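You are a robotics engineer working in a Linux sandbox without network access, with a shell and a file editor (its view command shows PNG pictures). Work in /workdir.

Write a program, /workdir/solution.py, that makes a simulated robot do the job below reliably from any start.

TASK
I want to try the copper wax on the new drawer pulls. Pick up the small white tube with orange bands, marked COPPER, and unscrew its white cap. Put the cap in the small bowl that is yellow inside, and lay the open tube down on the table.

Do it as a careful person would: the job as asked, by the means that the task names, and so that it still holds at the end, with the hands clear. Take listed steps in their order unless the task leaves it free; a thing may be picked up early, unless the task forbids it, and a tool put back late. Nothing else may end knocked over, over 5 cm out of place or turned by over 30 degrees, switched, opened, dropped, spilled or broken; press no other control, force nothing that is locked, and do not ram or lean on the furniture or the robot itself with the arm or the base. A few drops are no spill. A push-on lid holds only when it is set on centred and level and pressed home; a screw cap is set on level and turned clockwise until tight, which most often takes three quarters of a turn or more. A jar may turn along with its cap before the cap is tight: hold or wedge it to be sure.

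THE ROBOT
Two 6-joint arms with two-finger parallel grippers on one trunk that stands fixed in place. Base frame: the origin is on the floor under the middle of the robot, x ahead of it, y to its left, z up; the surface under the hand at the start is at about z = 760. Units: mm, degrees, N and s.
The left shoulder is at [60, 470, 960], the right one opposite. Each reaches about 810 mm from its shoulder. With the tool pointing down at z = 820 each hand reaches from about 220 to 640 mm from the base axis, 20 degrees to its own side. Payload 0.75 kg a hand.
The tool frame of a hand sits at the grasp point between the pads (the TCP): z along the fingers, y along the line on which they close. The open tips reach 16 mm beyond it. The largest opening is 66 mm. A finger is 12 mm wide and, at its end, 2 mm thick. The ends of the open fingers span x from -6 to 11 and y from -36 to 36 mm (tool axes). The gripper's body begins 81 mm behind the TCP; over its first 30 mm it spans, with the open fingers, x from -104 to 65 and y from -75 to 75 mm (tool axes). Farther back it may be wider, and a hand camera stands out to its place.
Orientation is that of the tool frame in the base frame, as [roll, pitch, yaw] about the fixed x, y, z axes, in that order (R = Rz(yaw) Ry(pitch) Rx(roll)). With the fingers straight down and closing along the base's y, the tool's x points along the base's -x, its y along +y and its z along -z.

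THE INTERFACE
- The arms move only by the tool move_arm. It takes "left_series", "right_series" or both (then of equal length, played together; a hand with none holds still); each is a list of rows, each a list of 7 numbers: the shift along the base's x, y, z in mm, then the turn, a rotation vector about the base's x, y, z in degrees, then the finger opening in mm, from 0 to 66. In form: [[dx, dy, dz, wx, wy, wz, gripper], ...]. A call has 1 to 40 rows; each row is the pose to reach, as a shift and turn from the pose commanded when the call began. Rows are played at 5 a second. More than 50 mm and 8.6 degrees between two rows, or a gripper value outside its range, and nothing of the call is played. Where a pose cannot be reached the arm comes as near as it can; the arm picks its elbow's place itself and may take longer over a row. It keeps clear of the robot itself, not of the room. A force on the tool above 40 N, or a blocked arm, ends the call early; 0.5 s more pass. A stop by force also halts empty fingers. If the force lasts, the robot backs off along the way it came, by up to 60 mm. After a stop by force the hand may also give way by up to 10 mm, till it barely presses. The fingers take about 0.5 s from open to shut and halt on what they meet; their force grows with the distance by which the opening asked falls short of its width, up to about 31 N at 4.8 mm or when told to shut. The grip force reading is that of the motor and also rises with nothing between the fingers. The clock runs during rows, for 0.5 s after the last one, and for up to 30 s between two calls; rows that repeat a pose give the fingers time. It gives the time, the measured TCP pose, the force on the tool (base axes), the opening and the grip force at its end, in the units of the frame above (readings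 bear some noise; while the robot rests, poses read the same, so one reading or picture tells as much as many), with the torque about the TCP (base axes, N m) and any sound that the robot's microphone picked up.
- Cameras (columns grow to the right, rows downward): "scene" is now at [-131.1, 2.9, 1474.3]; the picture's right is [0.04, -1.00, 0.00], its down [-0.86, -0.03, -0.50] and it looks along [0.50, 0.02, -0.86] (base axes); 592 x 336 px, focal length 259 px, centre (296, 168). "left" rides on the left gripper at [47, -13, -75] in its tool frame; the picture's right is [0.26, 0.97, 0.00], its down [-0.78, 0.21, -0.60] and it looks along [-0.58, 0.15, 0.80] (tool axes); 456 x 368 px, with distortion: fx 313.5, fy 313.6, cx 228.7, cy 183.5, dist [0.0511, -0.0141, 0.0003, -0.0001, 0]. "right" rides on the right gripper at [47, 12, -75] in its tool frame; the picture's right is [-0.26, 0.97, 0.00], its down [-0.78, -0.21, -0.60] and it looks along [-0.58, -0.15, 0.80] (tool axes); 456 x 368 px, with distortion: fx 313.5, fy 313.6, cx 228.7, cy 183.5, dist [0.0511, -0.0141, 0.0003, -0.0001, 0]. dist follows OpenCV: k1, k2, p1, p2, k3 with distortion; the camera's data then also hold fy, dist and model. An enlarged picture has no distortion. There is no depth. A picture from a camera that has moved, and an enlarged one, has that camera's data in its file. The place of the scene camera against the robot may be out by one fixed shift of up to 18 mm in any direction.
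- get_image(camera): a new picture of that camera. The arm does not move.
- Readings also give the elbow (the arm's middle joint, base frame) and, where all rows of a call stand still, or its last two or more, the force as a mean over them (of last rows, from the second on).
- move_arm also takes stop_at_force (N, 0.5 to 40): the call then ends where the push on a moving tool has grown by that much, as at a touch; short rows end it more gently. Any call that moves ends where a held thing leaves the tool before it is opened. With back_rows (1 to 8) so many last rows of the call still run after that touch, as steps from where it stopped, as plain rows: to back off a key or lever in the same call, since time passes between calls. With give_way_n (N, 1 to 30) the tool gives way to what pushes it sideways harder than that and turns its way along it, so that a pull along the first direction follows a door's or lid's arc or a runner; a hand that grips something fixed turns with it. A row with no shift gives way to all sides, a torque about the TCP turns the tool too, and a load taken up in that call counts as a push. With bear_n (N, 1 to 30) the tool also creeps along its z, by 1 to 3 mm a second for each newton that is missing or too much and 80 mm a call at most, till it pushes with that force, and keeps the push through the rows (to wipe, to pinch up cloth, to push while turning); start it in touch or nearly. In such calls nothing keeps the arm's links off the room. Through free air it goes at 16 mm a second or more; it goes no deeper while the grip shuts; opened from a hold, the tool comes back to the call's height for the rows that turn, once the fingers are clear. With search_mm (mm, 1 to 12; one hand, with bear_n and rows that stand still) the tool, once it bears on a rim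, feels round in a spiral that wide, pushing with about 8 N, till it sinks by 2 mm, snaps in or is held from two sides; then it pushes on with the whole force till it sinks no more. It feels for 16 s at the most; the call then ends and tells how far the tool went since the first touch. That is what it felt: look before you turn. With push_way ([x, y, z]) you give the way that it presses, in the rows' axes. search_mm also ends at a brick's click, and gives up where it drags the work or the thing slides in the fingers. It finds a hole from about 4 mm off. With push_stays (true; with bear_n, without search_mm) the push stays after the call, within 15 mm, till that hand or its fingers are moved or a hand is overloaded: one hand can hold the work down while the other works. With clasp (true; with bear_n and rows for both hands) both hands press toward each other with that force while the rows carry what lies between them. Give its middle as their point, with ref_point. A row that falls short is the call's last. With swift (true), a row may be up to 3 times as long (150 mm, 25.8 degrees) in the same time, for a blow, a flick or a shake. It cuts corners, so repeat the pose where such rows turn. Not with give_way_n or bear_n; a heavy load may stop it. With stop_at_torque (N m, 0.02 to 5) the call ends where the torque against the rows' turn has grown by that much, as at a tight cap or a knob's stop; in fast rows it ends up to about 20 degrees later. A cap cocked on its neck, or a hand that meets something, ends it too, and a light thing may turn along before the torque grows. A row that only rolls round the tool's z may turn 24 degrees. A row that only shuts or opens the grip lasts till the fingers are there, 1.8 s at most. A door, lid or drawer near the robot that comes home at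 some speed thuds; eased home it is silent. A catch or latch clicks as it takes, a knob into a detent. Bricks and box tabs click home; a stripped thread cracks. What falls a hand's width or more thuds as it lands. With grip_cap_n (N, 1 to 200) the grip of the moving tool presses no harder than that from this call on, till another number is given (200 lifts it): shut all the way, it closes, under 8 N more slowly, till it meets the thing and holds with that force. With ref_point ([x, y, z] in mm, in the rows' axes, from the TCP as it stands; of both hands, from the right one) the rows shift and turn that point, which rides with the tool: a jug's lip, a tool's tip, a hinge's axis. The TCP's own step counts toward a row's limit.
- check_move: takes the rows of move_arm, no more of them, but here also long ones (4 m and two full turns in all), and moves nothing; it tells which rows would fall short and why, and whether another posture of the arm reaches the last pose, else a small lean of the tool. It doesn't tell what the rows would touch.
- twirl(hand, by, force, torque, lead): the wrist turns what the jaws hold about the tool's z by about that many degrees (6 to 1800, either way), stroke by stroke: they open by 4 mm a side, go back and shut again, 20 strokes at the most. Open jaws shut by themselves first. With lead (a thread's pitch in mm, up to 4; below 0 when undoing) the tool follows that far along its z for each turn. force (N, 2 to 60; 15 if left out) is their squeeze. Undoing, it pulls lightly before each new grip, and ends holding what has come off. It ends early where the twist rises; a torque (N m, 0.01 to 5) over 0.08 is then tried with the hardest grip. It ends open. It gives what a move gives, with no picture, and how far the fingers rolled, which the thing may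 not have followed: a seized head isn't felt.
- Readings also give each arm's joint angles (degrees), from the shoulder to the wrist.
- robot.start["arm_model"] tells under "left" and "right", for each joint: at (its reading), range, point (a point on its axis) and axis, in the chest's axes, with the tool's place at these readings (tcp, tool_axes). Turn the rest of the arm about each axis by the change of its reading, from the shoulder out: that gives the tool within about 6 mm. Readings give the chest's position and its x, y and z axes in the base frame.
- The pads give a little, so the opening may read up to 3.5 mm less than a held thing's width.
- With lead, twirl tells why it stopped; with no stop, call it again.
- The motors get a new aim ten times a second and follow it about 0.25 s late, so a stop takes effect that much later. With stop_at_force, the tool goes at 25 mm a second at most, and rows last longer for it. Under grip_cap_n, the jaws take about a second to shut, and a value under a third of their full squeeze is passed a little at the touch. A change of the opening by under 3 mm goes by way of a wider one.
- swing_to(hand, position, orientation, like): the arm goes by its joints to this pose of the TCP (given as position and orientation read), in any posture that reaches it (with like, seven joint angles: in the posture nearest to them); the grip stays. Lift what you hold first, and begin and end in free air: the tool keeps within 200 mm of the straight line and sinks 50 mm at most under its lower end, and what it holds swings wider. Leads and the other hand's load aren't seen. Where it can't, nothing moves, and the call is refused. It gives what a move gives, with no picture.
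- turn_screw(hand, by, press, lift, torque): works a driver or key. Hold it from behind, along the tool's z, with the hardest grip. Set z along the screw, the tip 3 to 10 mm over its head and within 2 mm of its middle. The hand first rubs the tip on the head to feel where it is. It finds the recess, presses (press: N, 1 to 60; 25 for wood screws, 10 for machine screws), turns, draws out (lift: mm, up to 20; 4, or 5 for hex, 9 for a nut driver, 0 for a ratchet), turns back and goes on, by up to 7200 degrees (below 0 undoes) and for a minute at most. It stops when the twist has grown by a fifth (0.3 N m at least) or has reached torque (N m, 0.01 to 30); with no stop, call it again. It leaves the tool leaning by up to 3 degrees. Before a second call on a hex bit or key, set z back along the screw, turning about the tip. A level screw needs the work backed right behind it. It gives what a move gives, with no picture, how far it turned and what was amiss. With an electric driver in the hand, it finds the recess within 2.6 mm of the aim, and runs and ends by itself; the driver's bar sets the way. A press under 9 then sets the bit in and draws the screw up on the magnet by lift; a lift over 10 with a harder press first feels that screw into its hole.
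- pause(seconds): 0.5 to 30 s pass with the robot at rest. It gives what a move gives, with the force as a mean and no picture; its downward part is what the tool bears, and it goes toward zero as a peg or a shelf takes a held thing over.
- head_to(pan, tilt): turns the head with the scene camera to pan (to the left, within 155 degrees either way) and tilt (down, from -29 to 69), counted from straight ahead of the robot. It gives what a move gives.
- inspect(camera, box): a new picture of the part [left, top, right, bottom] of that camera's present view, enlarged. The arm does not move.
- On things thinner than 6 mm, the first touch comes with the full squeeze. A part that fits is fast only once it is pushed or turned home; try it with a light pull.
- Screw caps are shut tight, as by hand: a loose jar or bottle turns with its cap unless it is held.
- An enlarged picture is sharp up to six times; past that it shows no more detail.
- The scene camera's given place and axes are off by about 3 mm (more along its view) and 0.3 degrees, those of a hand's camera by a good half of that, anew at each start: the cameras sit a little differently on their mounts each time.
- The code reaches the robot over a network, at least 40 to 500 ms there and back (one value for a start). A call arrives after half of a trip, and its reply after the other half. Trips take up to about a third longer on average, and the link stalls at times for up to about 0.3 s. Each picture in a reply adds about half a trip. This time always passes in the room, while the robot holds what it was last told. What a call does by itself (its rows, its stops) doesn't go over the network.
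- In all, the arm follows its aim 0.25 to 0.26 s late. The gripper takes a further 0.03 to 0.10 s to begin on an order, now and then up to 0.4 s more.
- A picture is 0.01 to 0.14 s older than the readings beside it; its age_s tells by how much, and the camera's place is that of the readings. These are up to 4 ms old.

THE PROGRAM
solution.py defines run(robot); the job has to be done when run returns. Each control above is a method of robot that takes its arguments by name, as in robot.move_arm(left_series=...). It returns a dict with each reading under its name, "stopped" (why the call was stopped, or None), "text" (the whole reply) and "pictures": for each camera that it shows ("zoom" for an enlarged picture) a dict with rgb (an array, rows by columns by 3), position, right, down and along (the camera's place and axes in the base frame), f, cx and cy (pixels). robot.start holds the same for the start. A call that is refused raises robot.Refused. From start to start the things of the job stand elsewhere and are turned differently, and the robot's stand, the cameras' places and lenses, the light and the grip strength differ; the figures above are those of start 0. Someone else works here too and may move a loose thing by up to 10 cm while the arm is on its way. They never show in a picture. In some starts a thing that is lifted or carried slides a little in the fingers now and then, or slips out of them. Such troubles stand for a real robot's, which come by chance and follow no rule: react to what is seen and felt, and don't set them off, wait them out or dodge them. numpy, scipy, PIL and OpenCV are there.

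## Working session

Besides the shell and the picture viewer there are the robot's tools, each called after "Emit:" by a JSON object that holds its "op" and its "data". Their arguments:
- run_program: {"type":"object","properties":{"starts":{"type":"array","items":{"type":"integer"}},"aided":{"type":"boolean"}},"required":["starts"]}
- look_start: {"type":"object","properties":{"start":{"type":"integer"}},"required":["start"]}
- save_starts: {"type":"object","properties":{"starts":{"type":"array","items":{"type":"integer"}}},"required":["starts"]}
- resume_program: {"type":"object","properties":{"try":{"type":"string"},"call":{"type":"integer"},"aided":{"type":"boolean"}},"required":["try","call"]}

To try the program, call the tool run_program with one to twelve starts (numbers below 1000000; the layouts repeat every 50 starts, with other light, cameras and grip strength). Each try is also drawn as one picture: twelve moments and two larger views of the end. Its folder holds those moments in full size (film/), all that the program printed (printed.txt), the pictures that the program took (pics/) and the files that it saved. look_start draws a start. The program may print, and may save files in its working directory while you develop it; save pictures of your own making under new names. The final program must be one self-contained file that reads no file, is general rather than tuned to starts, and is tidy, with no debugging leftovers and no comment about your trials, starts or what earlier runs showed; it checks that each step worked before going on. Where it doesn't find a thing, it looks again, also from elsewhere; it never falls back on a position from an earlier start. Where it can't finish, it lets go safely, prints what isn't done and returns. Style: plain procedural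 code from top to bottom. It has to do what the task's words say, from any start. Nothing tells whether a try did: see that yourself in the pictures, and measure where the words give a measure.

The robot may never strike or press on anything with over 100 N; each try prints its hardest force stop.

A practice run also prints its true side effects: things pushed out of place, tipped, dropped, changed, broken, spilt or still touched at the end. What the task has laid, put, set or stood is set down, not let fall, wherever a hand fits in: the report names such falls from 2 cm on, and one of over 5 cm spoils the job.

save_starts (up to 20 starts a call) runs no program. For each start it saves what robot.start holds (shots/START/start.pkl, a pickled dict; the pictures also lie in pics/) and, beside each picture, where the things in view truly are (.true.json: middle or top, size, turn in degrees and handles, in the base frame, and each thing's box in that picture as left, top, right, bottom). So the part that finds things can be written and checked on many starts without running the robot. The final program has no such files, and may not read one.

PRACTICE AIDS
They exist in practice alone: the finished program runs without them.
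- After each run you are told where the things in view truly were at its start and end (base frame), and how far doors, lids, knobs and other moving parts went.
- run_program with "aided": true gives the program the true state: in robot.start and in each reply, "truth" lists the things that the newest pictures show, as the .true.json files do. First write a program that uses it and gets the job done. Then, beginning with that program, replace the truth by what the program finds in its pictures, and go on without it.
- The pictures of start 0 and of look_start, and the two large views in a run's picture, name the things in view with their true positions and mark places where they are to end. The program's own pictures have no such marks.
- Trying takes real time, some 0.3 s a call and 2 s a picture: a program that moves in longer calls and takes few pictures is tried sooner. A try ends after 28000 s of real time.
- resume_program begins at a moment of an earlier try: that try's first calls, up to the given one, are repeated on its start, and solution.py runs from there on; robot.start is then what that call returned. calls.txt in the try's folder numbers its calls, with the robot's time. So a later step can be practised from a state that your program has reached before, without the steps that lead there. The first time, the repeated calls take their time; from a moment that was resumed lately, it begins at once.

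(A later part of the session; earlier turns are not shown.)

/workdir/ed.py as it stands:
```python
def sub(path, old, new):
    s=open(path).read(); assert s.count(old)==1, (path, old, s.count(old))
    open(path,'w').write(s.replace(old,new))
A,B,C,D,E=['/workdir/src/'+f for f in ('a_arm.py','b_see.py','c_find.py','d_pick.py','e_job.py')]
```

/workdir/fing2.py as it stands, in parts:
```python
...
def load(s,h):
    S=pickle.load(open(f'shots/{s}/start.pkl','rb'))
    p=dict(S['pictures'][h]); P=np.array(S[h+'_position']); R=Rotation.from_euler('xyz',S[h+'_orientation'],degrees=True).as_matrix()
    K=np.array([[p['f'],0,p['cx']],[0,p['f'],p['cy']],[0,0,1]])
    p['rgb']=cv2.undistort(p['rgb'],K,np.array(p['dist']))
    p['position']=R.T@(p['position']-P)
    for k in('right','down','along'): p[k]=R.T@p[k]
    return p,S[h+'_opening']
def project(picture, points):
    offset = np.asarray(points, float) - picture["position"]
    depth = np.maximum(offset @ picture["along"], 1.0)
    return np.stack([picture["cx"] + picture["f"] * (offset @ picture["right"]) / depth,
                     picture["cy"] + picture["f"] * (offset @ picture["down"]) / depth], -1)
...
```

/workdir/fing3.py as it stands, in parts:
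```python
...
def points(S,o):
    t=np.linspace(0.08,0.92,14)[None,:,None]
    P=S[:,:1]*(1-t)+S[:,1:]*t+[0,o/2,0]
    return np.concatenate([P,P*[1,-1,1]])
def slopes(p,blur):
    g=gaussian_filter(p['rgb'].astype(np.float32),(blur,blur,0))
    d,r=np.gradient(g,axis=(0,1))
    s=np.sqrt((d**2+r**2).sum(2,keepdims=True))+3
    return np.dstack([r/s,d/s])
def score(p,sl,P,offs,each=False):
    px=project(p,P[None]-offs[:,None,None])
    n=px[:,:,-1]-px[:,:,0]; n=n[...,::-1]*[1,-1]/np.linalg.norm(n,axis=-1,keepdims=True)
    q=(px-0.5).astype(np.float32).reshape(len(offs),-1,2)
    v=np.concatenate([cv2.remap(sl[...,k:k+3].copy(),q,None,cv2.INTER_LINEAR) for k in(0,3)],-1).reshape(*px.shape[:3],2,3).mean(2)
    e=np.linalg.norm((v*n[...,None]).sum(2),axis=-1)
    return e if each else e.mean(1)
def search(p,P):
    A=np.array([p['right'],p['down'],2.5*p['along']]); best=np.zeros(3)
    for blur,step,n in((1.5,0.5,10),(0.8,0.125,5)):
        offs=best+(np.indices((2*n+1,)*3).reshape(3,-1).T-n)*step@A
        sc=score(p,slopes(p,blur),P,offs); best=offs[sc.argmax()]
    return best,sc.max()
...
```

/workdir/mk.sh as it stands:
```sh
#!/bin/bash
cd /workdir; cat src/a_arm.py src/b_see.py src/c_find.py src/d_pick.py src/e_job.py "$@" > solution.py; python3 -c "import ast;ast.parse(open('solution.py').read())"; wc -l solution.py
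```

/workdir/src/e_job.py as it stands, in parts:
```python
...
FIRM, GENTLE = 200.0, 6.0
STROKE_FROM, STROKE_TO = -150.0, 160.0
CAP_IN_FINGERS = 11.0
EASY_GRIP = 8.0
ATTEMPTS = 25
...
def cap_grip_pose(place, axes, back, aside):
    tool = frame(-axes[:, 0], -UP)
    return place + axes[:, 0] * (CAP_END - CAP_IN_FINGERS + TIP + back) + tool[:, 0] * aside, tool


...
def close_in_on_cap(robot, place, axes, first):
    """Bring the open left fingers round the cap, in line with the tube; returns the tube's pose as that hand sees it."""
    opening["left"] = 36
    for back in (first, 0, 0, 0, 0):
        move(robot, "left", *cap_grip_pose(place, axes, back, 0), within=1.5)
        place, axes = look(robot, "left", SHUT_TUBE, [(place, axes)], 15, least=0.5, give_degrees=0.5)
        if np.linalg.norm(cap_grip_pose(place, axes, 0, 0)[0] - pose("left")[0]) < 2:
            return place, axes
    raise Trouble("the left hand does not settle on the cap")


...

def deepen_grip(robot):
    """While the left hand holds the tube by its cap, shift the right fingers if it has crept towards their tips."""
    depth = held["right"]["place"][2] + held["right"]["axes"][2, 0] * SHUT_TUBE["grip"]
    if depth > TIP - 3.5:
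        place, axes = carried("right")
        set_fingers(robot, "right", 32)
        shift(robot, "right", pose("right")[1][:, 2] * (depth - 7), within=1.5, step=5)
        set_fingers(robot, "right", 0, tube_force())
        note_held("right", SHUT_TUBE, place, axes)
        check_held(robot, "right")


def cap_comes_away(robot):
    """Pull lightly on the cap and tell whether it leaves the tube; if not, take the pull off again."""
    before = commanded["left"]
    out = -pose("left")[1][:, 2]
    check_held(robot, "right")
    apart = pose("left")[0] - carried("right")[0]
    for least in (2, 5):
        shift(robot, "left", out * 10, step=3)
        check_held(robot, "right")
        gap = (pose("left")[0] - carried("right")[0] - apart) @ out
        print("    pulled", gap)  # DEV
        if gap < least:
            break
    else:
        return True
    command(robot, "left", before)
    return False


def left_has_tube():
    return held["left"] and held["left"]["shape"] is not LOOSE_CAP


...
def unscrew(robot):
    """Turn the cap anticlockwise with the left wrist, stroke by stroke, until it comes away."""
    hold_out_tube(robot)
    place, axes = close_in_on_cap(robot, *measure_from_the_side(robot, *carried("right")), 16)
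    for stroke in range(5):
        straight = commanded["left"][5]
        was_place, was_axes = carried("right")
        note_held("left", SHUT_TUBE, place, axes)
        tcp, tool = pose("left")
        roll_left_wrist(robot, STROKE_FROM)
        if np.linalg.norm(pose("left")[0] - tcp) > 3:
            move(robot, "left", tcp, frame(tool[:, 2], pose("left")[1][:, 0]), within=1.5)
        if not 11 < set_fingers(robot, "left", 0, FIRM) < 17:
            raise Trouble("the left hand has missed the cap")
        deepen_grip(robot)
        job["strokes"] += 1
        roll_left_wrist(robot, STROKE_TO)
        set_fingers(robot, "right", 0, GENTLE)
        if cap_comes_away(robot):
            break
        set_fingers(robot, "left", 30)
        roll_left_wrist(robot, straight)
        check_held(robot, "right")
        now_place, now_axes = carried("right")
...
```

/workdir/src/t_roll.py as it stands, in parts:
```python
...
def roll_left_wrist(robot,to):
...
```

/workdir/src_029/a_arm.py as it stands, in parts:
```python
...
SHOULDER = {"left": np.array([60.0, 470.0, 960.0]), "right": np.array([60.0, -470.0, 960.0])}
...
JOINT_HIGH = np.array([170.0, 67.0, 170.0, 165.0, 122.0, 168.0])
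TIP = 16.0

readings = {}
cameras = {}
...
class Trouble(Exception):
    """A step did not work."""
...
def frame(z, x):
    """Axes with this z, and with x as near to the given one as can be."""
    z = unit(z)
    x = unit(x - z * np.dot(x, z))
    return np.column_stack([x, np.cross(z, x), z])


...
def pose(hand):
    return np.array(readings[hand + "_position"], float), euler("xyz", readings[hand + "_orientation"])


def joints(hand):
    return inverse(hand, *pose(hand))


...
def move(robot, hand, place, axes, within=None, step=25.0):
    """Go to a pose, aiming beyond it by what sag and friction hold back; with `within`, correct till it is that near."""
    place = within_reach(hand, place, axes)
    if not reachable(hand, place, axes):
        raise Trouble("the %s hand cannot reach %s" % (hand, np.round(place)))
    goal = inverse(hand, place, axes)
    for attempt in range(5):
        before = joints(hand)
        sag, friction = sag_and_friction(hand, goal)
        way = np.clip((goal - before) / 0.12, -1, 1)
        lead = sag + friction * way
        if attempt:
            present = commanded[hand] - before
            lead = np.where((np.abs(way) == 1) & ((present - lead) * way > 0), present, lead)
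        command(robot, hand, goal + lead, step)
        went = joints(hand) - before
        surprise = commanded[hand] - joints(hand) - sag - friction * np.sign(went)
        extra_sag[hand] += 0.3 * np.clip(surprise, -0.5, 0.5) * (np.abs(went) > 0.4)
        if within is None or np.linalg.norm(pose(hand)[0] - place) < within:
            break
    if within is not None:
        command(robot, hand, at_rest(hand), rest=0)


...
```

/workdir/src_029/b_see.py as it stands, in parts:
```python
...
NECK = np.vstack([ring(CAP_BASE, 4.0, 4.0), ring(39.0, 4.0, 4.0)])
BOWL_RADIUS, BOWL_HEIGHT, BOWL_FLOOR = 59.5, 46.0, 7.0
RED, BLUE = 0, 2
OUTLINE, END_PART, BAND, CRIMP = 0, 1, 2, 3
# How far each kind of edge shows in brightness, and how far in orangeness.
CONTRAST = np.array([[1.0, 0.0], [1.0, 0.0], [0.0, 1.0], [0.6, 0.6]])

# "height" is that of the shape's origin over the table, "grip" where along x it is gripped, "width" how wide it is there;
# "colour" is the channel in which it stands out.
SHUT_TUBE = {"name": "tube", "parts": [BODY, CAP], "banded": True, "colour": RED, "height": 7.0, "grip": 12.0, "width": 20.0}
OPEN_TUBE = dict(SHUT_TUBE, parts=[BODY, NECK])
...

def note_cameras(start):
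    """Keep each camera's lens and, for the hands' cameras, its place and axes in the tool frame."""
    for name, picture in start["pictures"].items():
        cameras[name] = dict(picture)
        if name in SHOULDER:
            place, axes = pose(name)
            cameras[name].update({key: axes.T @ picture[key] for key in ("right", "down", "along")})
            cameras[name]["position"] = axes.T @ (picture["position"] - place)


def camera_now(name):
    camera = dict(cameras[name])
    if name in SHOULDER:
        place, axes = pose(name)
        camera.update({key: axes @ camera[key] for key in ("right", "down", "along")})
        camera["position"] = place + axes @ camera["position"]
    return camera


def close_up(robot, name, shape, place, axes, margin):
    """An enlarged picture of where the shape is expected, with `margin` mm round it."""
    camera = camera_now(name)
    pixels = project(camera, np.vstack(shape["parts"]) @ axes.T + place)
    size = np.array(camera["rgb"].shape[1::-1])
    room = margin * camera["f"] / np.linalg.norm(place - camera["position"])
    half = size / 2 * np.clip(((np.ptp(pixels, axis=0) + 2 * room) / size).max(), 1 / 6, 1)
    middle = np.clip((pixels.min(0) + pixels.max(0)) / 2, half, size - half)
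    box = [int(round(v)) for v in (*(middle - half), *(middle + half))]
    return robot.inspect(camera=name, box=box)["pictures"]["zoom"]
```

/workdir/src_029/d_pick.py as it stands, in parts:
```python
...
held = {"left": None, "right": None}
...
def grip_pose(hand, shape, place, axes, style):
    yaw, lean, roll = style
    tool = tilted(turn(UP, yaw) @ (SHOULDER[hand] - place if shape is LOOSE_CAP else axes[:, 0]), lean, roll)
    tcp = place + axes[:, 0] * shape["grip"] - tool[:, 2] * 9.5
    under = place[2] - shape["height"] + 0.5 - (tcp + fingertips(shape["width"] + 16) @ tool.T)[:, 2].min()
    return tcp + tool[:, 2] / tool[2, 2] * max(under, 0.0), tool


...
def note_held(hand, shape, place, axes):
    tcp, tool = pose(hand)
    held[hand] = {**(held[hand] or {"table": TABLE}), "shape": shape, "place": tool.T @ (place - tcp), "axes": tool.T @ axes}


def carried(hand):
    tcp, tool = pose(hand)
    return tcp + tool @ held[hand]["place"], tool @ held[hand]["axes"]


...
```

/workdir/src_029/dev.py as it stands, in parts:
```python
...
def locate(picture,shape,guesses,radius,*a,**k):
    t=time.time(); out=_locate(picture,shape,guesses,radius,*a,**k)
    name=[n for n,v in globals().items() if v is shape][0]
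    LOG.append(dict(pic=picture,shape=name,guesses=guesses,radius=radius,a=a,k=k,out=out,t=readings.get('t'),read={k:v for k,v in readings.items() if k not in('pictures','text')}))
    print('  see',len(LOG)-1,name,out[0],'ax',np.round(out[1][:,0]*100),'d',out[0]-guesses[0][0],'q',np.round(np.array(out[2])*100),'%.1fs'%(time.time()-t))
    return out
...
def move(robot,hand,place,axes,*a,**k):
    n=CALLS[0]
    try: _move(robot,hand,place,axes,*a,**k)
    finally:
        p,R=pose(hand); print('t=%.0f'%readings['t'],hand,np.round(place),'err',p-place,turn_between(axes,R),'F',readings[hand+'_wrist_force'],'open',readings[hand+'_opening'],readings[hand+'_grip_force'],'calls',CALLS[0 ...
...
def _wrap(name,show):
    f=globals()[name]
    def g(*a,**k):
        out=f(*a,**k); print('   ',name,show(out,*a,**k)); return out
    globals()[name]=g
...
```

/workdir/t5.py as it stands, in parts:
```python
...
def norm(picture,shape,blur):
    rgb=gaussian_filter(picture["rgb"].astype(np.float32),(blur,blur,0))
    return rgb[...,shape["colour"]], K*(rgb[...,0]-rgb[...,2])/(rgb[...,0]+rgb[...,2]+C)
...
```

View /workdir/pics/m.png

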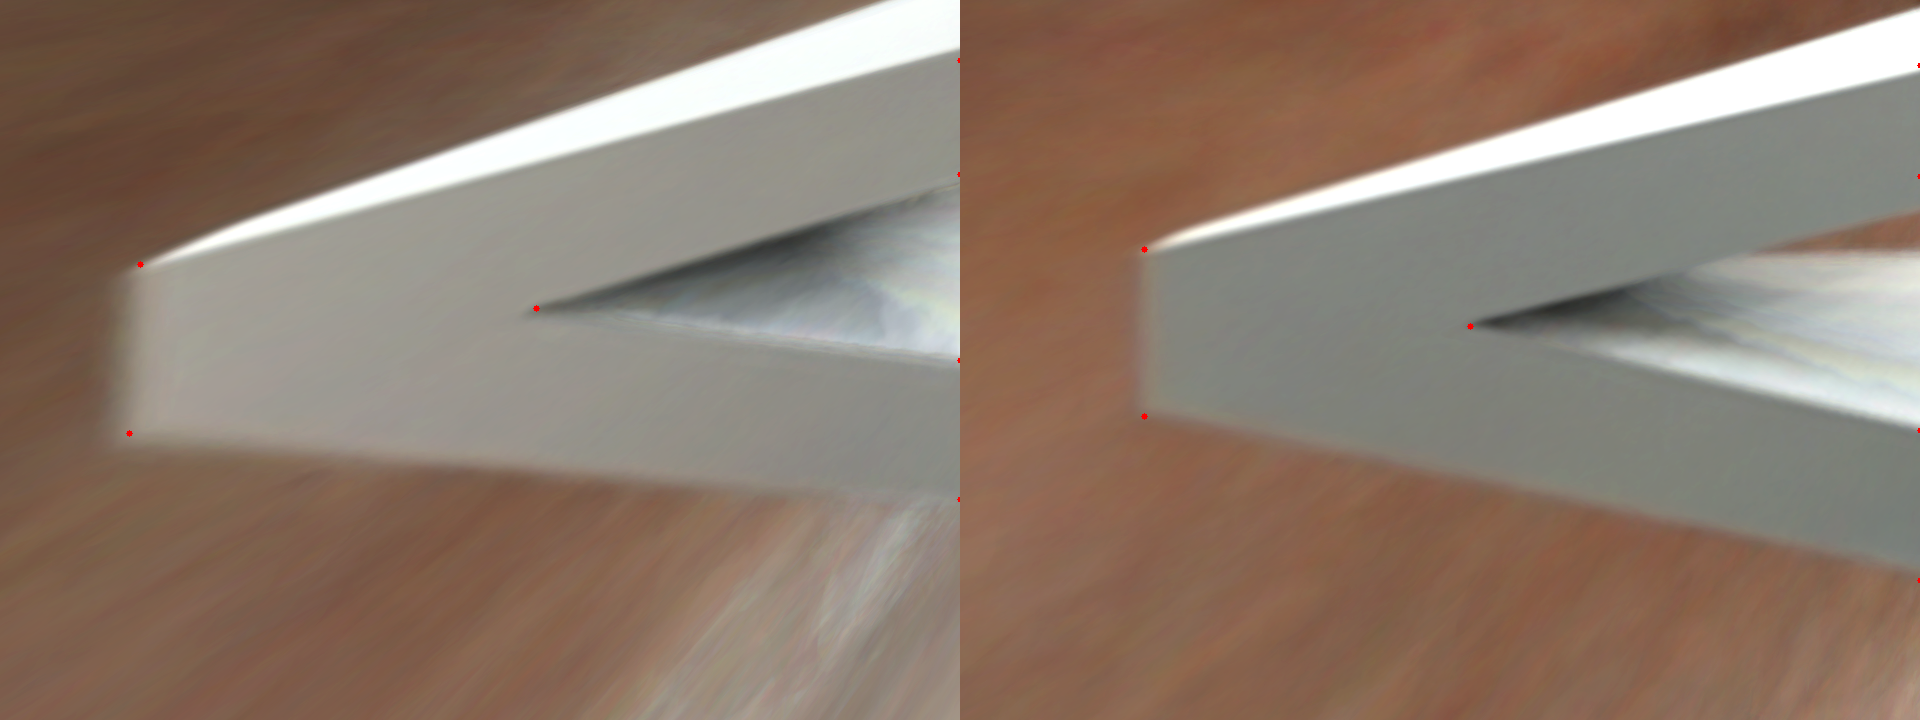

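```bash
cd /workdir && cat > fing5.py <<'EOF'
import numpy as np,cv2
from fing2 import load,project
from fing3 import segs_from,slopes,score,search,points
D=[(s,h)+load(s,h) for s in range(40) for h in('left','right')]
O=np.load('O.npy'); M=np.array([[1,-1,1],[1,1,1]]*40)
cam=((np.array([d[2]['position'] for d in D])+O)*M).mean(0); mean=(O*M).mean(0)*[1,0,1]
print(cam, (np.array([d[2]['position'] for d in D])*M).mean(0),(np.array([d[2]['position'] for d in D])*M).std(0))
cn,cf=cam,cam*[1,-1,1]
g=lambda u,v:np.array([25-v/16,33,25-u/16])
N=dict(crease=(g(130,270),g(960,47)),tip=(g(130,270),g(118,443)),low=(g(118,443),g(960,502)),nu=(g(528,311),g(960,183)),nl=(g(528,311),g(960,362)),out=(g(250,218),g(880,0)))
F=dict(crease=(g(183,253),g(960,70)),tip=(g(183,253),g(183,410)),low=(g(183,410),g(960,570)),nu=(g(510,324),g(960,212)),nl=(g(510,324),g(960,430)),out=(g(270,215),g(960,7)))
def plane(c,a,b):
    n=np.cross(a-c,b-c); n/=np.linalg.norm(n); return n,n@c
def at(k,ax,v):
    (n1,d1),(n2,d2)=plane(cn,*N[k]),plane(cf,*F[k]); return np.linalg.solve([n1,n2,np.eye(3)[ax]],[d1,d2,v+mean[ax]])-mean-[0,33,0]
for k in N:
    print(k,[at(k,*a).round(2).tolist() for a in ({'tip':[(0,0),(0,8)],'nu':[(2,-7),(2,-25)],'nl':[(2,-7),(2,-25)]}.get(k,[(2,10),(2,-25)]))])
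EOF
python3 fing5.py
```

```text
[ 47.88291112  12.09394289 -77.30913545] [ 47.13441052  12.41834446 -75.75069079] [0.51566461 0.561742   0.39710946]
crease [[9.65, -0.01, 10.0], [16.45, 3.76, -25.0]]
tip [[0.0, -1.62, 11.85], [8.0, -1.39, 12.33]]
low [[-0.45, -1.32, 10.0], [-13.35, 2.49, -25.0]]
nu [[3.75, 1.18, -7.0], [7.21, 2.98, -25.0]]
nl [[2.22, 1.05, -7.0], [-4.59, 2.99, -25.0]]
out [[10.02, 2.99, 10.0], [15.83, 23.21, -25.0]]
```

```bash
cd /workdir && cat >> fing5.py <<'EOF'
given=(np.array([d[2]['position'] for d in D])*M).mean(0); s=33/31.5
S=[]
for k in N:
    L=[at(k,*a)+[0,33,0] for a in ({'tip':[(0,0.3),(0,8.7)],'nu':[(2,-12),(2,-26)],'nl':[(2,-12),(2,-26)]}.get(k,[(2,10),(2,-22)]))]
    c0=given*[1,0,1]
    S.append([(c0+(p-c0)*s-[0,33,0]).round(1).tolist() for p in L]); print(k,S[-1])
S=np.array(S); np.save('S.npy',S)
R=[search(d[2],points(S,66)) for d in D]
O2=np.array([r[0] for r in R]); sc=np.array([r[1] for r in R]); print(sc.mean(),np.sort(sc)[:5],(O2*M).mean(0),O2.std(0),(O2-O).std(0),np.abs(O2-O-(O2-O).mean(0)).max(0))
for s in(10,36,13,26,18): print(s,O2[2*s].round(1),O2[2*s+1].round(1))
A=np.array([[o@d[2][k] for k in('right','down','along')] for o,d in zip(O2,D)]); print(A.std(0),np.abs(A).max(0))
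np.save('O2.npy',O2)
EOF
python3 fing5.py | tail -14
```

```text
out [[10.02, 2.99, 10.0], [15.83, 23.21, -25.0]]
crease [[7.9, 1.6, 14.1], [14.4, 5.2, -19.4]]
tip [[-1.9, -0.1, 16.0], [6.9, 0.1, 16.6]]
low [[-2.7, 0.2, 14.1], [-15.1, 3.8, -19.4]]
nu [[2.7, 3.3, -9.0], [5.5, 4.8, -23.6]]
nl [[-1.9, 3.2, -9.0], [-7.4, 4.8, -23.6]]
out [[8.3, 4.7, 14.1], [13.8, 24.1, -19.4]]
0.6892019321493863 [0.5620634  0.57242619 0.58992166 0.59471949 0.60749206] [0.02512597 0.23902011 0.03913616] [1.52693817 1.20432012 1.91697469] [0.18369942 0.5841061  0.61092903] [0.44853234 0.89009697 2.70712752]
10 [ 3.8 -0.6 -5.3] [-1.8 -0.3  1.4]
36 [ 1.5 -0.5 -0.7] [0.6 3.  1.8]
13 [-0.9 -0.4  1.4] [ 2.3  0.6 -1.7]
26 [-0.4  0.1  0.1] [ 1.  -0.4  3.4]
18 [ 0.5 -1.6 -1.7] [-0.6 -1.1  0.5]
[1.15265612 1.04222044 2.24223014] [2.87535636 2.7499496  6.56222447]
```

```bash
cd /workdir && cat > fing6.py <<'EOF'
import numpy as np,cv2
from fing2 import load,project
from fing3 import slopes,score,search,points
D=[(s,h)+load(s,h) for s in range(40) for h in('left','right')]
O,O2,S=np.load('O.npy'),np.load('O2.npy'),np.load('S.npy'); M=np.array([[1,-1,1],[1,1,1]]*40)
d=(O2-O)*M; d-=np.median(d,0); n=np.linalg.norm(d,axis=1); idx=np.argsort(-n)[:6]; print(np.sort(n)[::-1][:12].round(2),np.median(n))
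ims=[]
for i in idx:
    p=D[i][2]; P=points(S,66); sl=slopes(p,0.8)
    print(D[i][:2],O2[i].round(1),d[i].round(1),score(p,sl,P,O2[i][None],True).round(1), score(p,sl,P,O2[i]+np.arange(-3,3.1,1)[:,None]*p['along']).round(2))
    im=cv2.resize((255*np.clip(p['rgb']/130,0,1)).astype(np.uint8),None,fx=2,fy=2,interpolation=cv2.INTER_CUBIC)
    for u,v in project(p,P-O2[i]).reshape(-1,2)[::2]: cv2.circle(im,(int(u*2),int(v*2)),1,(255,0,0),-1)
    ims.append(im[100:560])
cv2.imwrite('pics/m.png',np.vstack([np.hstack(ims[i:i+2]) for i in (0,2,4)])[:,:,::-1])
EOF
python3 fing6.py
```

```text
[2.78 2.62 1.95 1.39 0.9  0.88 0.85 0.77 0.74 0.74 0.73 0.73] 0.3455048931456246
(26, 'right') [ 1.  -0.4  3.4] [-0.3 -0.7  2.7] [[0.8 0.5 0.3 0.3 0.3 0.4 0.8 0.8 0.5 0.5 0.9 0.8]] [0.25 0.38 0.49 0.57 0.51 0.4  0.32]
(31, 'left') [ 1.4 -2.9 -2.4] [ 0.4 -0.3 -2.6] [[0.9 0.6 0.4 0.4 0.8 0.8 0.8 0.8 0.7 0.6 0.9 0.6]] [0.25 0.51 0.65 0.7  0.53 0.37 0.24]
(12, 'left') [-3.4  0.9  3.6] [ 0.2 -0.2 -1.9] [[0.9 0.7 0.7 0.6 0.8 0.8 0.9 0.8 0.3 0.8 0.9 0.5]] [0.23 0.4  0.63 0.73 0.58 0.34 0.26]
(27, 'left') [ 3.1  0.2 -1. ] [ 0.5  0.1 -1.3] [[0.9 0.9 0.8 0.8 0.6 0.9 0.9 0.9 0.3 0.6 0.9 0.7]] [0.3  0.49 0.7  0.77 0.62 0.41 0.3 ]
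(4, 'left') [-0.4  0.9  1.9] [-0.4  0.1  0.8] [[0.9 0.9 0.4 0.2 0.2 0.8 0.9 0.9 0.3 0.8 0.9 0.6]] [0.32 0.46 0.6  0.65 0.5  0.3  0.17]
(37, 'right') [ 0.5 -1.  -0.2] [ 0.   0.  -0.9] [[0.8 0.2 0.5 0.3 0.7 0.1 0.9 0.8 0.7 0.5 0.9 0.9]] [0.23 0.37 0.54 0.59 0.46 0.27 0.2 ]
```

View /workdir/pics/m.png

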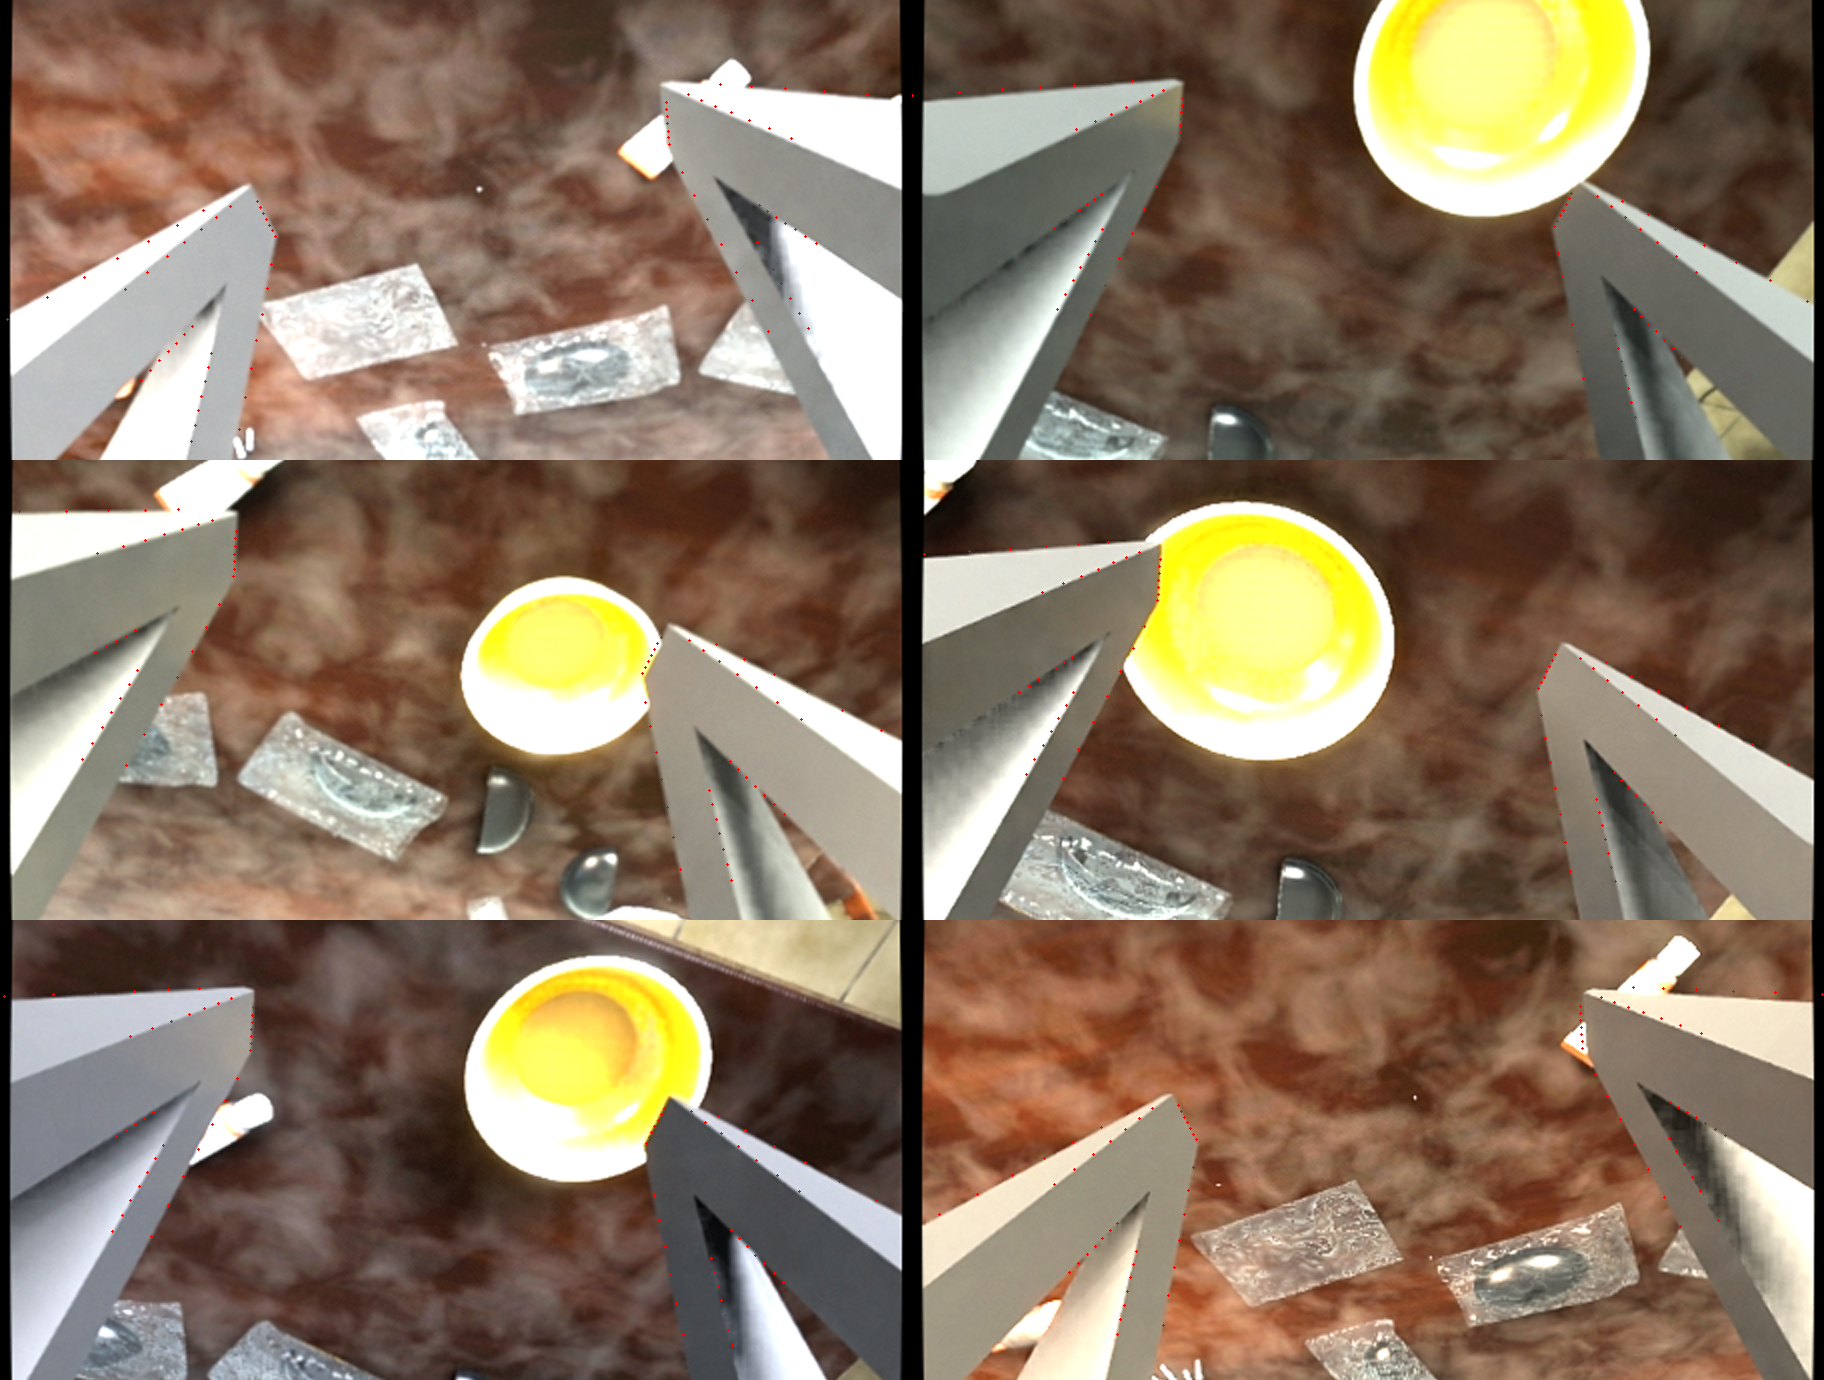

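```bash
cd /workdir && cat > fing7.py <<'EOF'
import numpy as np,cv2,sys
from fing2 import load,project
import fing3
from fing3 import score,search,points
from scipy.ndimage import gaussian_filter
from multiprocessing import Pool
D=[(s,h)+load(s,h) for s in range(40) for h in('left','right')]
S=np.load('S.npy')
def mk(pw,eps):
    def slopes(p,blur):
        g=gaussian_filter(p['rgb'].astype(np.float32),(blur,blur,0))
        d,r=np.gradient(g,axis=(0,1))
        s=(np.sqrt((d**2+r**2).sum(2,keepdims=True))+eps)**pw
        return np.dstack([r/s,d/s]).astype(np.float32)
    return slopes
def job(a):
    fing3.slopes=mk(*a[0]); p=D[a[1]][2]
    return [search(p,points(S[k],66))[0] for k in([0,1,2,3,4,5],[0,1,2],[3,4,5])]
if __name__=='__main__':
    import os; print(os.cpu_count())
    for v in((1,3),(1,8),(0.5,1)):
        with Pool(4) as P: R=np.array(P.map(job,[(v,i) for i in range(80)]))
        M=np.array([[1,-1,1],[1,1,1]]*40); d=(R[:,1]-R[:,2])*M; m=np.median(d,0); n=np.linalg.norm(d-m,axis=1)
        print(v,m.round(2),np.percentile(n,[50,80,90,95,100]).round(2),[R[i,0].round(1) for i in(53,62,24,54)],flush=True)
EOF
time timeout 570 python3 fing7.py
```

```text
2
(1, 3) [ 0.08 -0.16 -0.53] [ 2.05  6.48  8.2   9.74 12.01] [array([ 1. , -0.4,  3.4]), array([ 1.4, -2.9, -2.4]), array([-3.4,  0.9,  3.6]), array([ 3.1,  0.2, -1. ])]
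(1, 8) [ 0.14 -0.12 -0.56] [ 1.31  4.15  8.8   9.81 12.13] [array([1.4, 0.2, 1.8]), array([ 1.5, -3. , -2.3]), array([-3.4,  0.9,  3.6]), array([ 3.1,  0.2, -1.3])]
(0.5, 1) [ 0.11 -0.02 -0.4 ] [ 1.12  6.75  9.92 11.29 18.63] [array([1.2, 0.1, 2.4]), array([ 1.5, -3. , -2.6]), array([-3.3,  0.8,  3.7]), array([ 3.2,  0.2, -1.2])]
real	2m39.778s
user	4m15.381s
sys	0m39.275s
```

```bash
cd /workdir && cp -r src src_031 && python3 - <<'EOF'
from ed import *
sub(B,'''BOWL_RADIUS, BOWL_HEIGHT, BOWL_FLOOR = 59.5, 46.0, 7.0
''','''BOWL_RADIUS, BOWL_HEIGHT, BOWL_FLOOR = 59.5, 46.0, 7.0
# The straight edges of a finger, each by its two ends in the tool frame, with y counted from the pad.
FINGER = np.array([[[7.4, 1.9, 11.4], [13.9, 4.9, -16.7]], [[-1.2, -0.1, 16.0], [6.2, 0.1, 16.6]],
                   [[-3.7, 0.5, 11.4], [-14.1, 3.5, -16.7]], [[2.9, 3.4, -10.2], [5.3, 4.7, -22.4]],
                   [[-2.3, 3.3, -10.2], [-7.0, 4.7, -22.4]], [[8.7, 6.3, 11.4], [13.4, 22.5, -16.7]]])
'''.replace('[7.4, 1.9, 11.4]','[8.4, 1.9, 11.4]'))
sub(B,'''def note_cameras(start):
    """Keep each camera's lens and, for the hands' cameras, its place and axes in the tool frame."""
''','''def mounting_error(camera, width):
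    """How far a hand's camera truly lies from its given place in the tool frame, told by where it sees the open fingers."""
    lens = np.array([[camera["f"], 0, camera["cx"]], [0, camera["f"], camera["cy"]], [0, 0, 1]])
    rgb = cv2.undistort(camera["rgb"], lens, np.array(camera.get("dist", np.zeros(5)))).astype(np.float32)
    points = np.linspace(FINGER[:, 0], FINGER[:, 1], 14, axis=1) + [0, width / 2, 0]
    points = np.concatenate([points, points * [1, -1, 1]])
    ways = project(camera, points[:, -1]) - project(camera, points[:, 0])
    ways /= np.linalg.norm(ways, axis=1, keepdims=True)
    error = np.zeros(3)
    for blur, step, count in ((1.5, 0.5, 10), (0.8, 0.125, 5)):
        down, right = np.gradient(gaussian_filter(rgb, (blur, blur, 0)), axis=(0, 1))
        strength = np.sqrt((down ** 2 + right ** 2).sum(2, keepdims=True)) + 8.0
        grid = (np.indices([2 * count + 1] * 3).reshape(3, -1).T - count) * step
        trials = error + grid @ np.array([camera["right"], camera["down"], 2.5 * camera["along"]])
        scores = np.zeros(len(trials))
        for edge, way in zip(points, ways):
            pixels = (project(camera, edge - trials[:, None]) - 0.5).astype(np.float32)
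            across = ((way[0] * down - way[1] * right) / strength).astype(np.float32)
            scores += np.linalg.norm(cv2.remap(across, pixels, None, cv2.INTER_LINEAR).mean(1), axis=1) / len(points)
        error = trials[scores.argmax()]
    return error if scores.max() > 0.25 else np.zeros(3)


def note_cameras(start):
    """Keep each camera's lens and, for the hands' cameras, its place, axes and mounting error in the tool frame."""
''')
sub(B,'''            cameras[name]["position"] = axes.T @ (picture["position"] - place)
''','''            cameras[name]["position"] = axes.T @ (picture["position"] - place)
            cameras[name]["error"] = mounting_error(cameras[name], start[name + "_opening"])
''')
sub(B,'''        camera["position"] = place + axes @ camera["position"]
''','''        camera["position"] = place + axes @ (camera["position"] + camera["error"])
''')
sub(B,'''    return robot.inspect(camera=name, box=box)["pictures"]["zoom"]
''','''    picture = dict(robot.inspect(camera=name, box=box)["pictures"]["zoom"])
    if name in SHOULDER:
        picture["position"] = picture["position"] + pose(name)[1] @ camera["error"]
    return picture
''')
sub(A,'TIP = 16.0\n','# In the tool frame: the z of the fingertips and the x of the middle of their pads.\nTIP, PAD = 16.0, 2.5\n')
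sub(A,'''    """Go to a pose, aiming beyond it by what sag and friction hold back; with `within`, correct till it is that near."""''',
'''    """Go to a pose, aiming beyond it by what sag and friction hold back.
    With `within`, correct till it is that near, unless something is in the way."""''')
sub(A,'''    for attempt in range(5):
        before = joints(hand)
''','''    miss, in_vain = np.inf, 0.0
    for attempt in range(5):
        before = joints(hand)
''')
sub(A,'''        if within is None or np.linalg.norm(pose(hand)[0] - place) < within:
            break
''','''        earlier, miss = miss, np.linalg.norm(pose(hand)[0] - place)
        in_vain += miss * (miss > 0.75 * earlier)
        if within is None or miss < within or in_vain > 4.5:
            break
''')
sub(B,'"grip": 12.0','"grip": 14.5')
sub(D,'tcp = place + axes[:, 0] * shape["grip"] - tool[:, 2] * 9.5','tcp = place + axes[:, 0] * shape["grip"] - tool @ [PAD, 0, 9.5]')
sub(E,'''CAP_IN_FINGERS = 11.0
''','''# How deep the cap is taken between the left fingers, and how far off the wrist's axis towards the middle of their pads.
CAP_IN_FINGERS, CAP_OFF_AXIS = 11.0, 1.5
''')
sub(E,'''cap_grip_pose(place, axes, back, 0), within=1.5)''','''cap_grip_pose(place, axes, back, CAP_OFF_AXIS), within=1.5)''')
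sub(E,'''cap_grip_pose(place, axes, 0, 0)[0] - pose("left")[0]) < 2:''','''cap_grip_pose(place, axes, 0, CAP_OFF_AXIS)[0] - pose("left")[0]) < 2:''')
sub(E,'''def deepen_grip(robot):''','''def grip_cap(robot, place, axes):
    """Wind the left wrist back and shut its fingers on the cap."""
    note_held("left", SHUT_TUBE, place, axes)
    roll_left_wrist(robot, STROKE_FROM)
    tool = frame(-axes[:, 0], pose("left")[1][:, 0])
    tcp = cap_grip_pose(place, axes, 0, 0)[0] - tool[:, 0] * CAP_OFF_AXIS
    if np.any(np.abs(tool.T @ (pose("left")[0] - tcp)) > [2, 3, 3]):
        move(robot, "left", tcp, tool, within=1.5)
    if not 11 < set_fingers(robot, "left", 0, FIRM) < 17:
        raise Trouble("the left hand has missed the cap")


def deepen_grip(robot):''')
sub(E,'''        note_held("left", SHUT_TUBE, place, axes)
        tcp, tool = pose("left")
        roll_left_wrist(robot, STROKE_FROM)
        if np.linalg.norm(pose("left")[0] - tcp) > 3:
            move(robot, "left", tcp, frame(tool[:, 2], pose("left")[1][:, 0]), within=1.5)
        if not 11 < set_fingers(robot, "left", 0, FIRM) < 17:
            raise Trouble("the left hand has missed the cap")
        deepen_grip(robot)
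''','''        grip_cap(robot, place, axes)
        deepen_grip(robot)
''')
sub(E,'''        print("    pulled", gap)  # DEV
''','')
sub(E,'''        gap = (pose("left")[0] - carried("right")[0] - apart) @ out
        if gap < least:
''','''        if (pose("left")[0] - carried("right")[0] - apart) @ out < least:
''')
EOF
cat >> src/dev.py <<'EOF'
_wrap('mounting_error',lambda o,*a:o)
_sf=set_fingers
def set_fingers(robot,hand,width,force=None):
    if hand=='left' and width==0 and left_has_tube() and held['right'] and 'seen' in job:
        place,axes=job['seen']; tcp,tool=pose('left')
        p,R,q=locate(close_up(robot,'left',SHUT_TUBE,place,axes,12),SHUT_TUBE,[(place,axes)],15,give_degrees=2)
        print('   CAPAT',tool.T@(p+R[:,0]*39-tcp),'expected',tool.T@(place+axes[:,0]*39-tcp),np.round(np.array(q)*100))
    return _sf(robot,hand,width,force)
_gc=grip_cap
def grip_cap(robot,place,axes):
    job['seen']=(place,axes); _gc(robot,place,axes); del job['seen']
EOF
./mk.sh && cat > caltest.py <<'EOF'
import pickle,time,numpy as np,solution as s
O2=np.load('O2.npy'); out=[]
for k in range(40):
    S=pickle.load(open(f'shots/{k}/start.pkl','rb')); s.readings.update(S); t=time.time(); s.note_cameras(S)
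    out+=[s.cameras[h]['error'] for h in('left','right')]
d=np.linalg.norm(np.array(out)-O2,axis=1); print(time.time()-t,np.sort(d)[::-1][:8].round(2),np.median(d),np.mean(out,0),sum(np.all(o==0) for o in out))
# without fingers: what does a picture score?
c=dict(s.cameras['left']); c['rgb']=c['rgb'][::-1].copy(); print(s.mounting_error(c,66))
EOF
python3 caltest.py; ./mk.sh src/dev.py
```

```text
1110 solution.py
1.3415718078613281 [1.68 1.36 0.74 0.67 0.67 0.67 0.64 0.64] 0.3365572251208453 [ 0.03221876 -0.06774699  0.02878125] 0
[0. 0. 0.]
1184 solution.py
```

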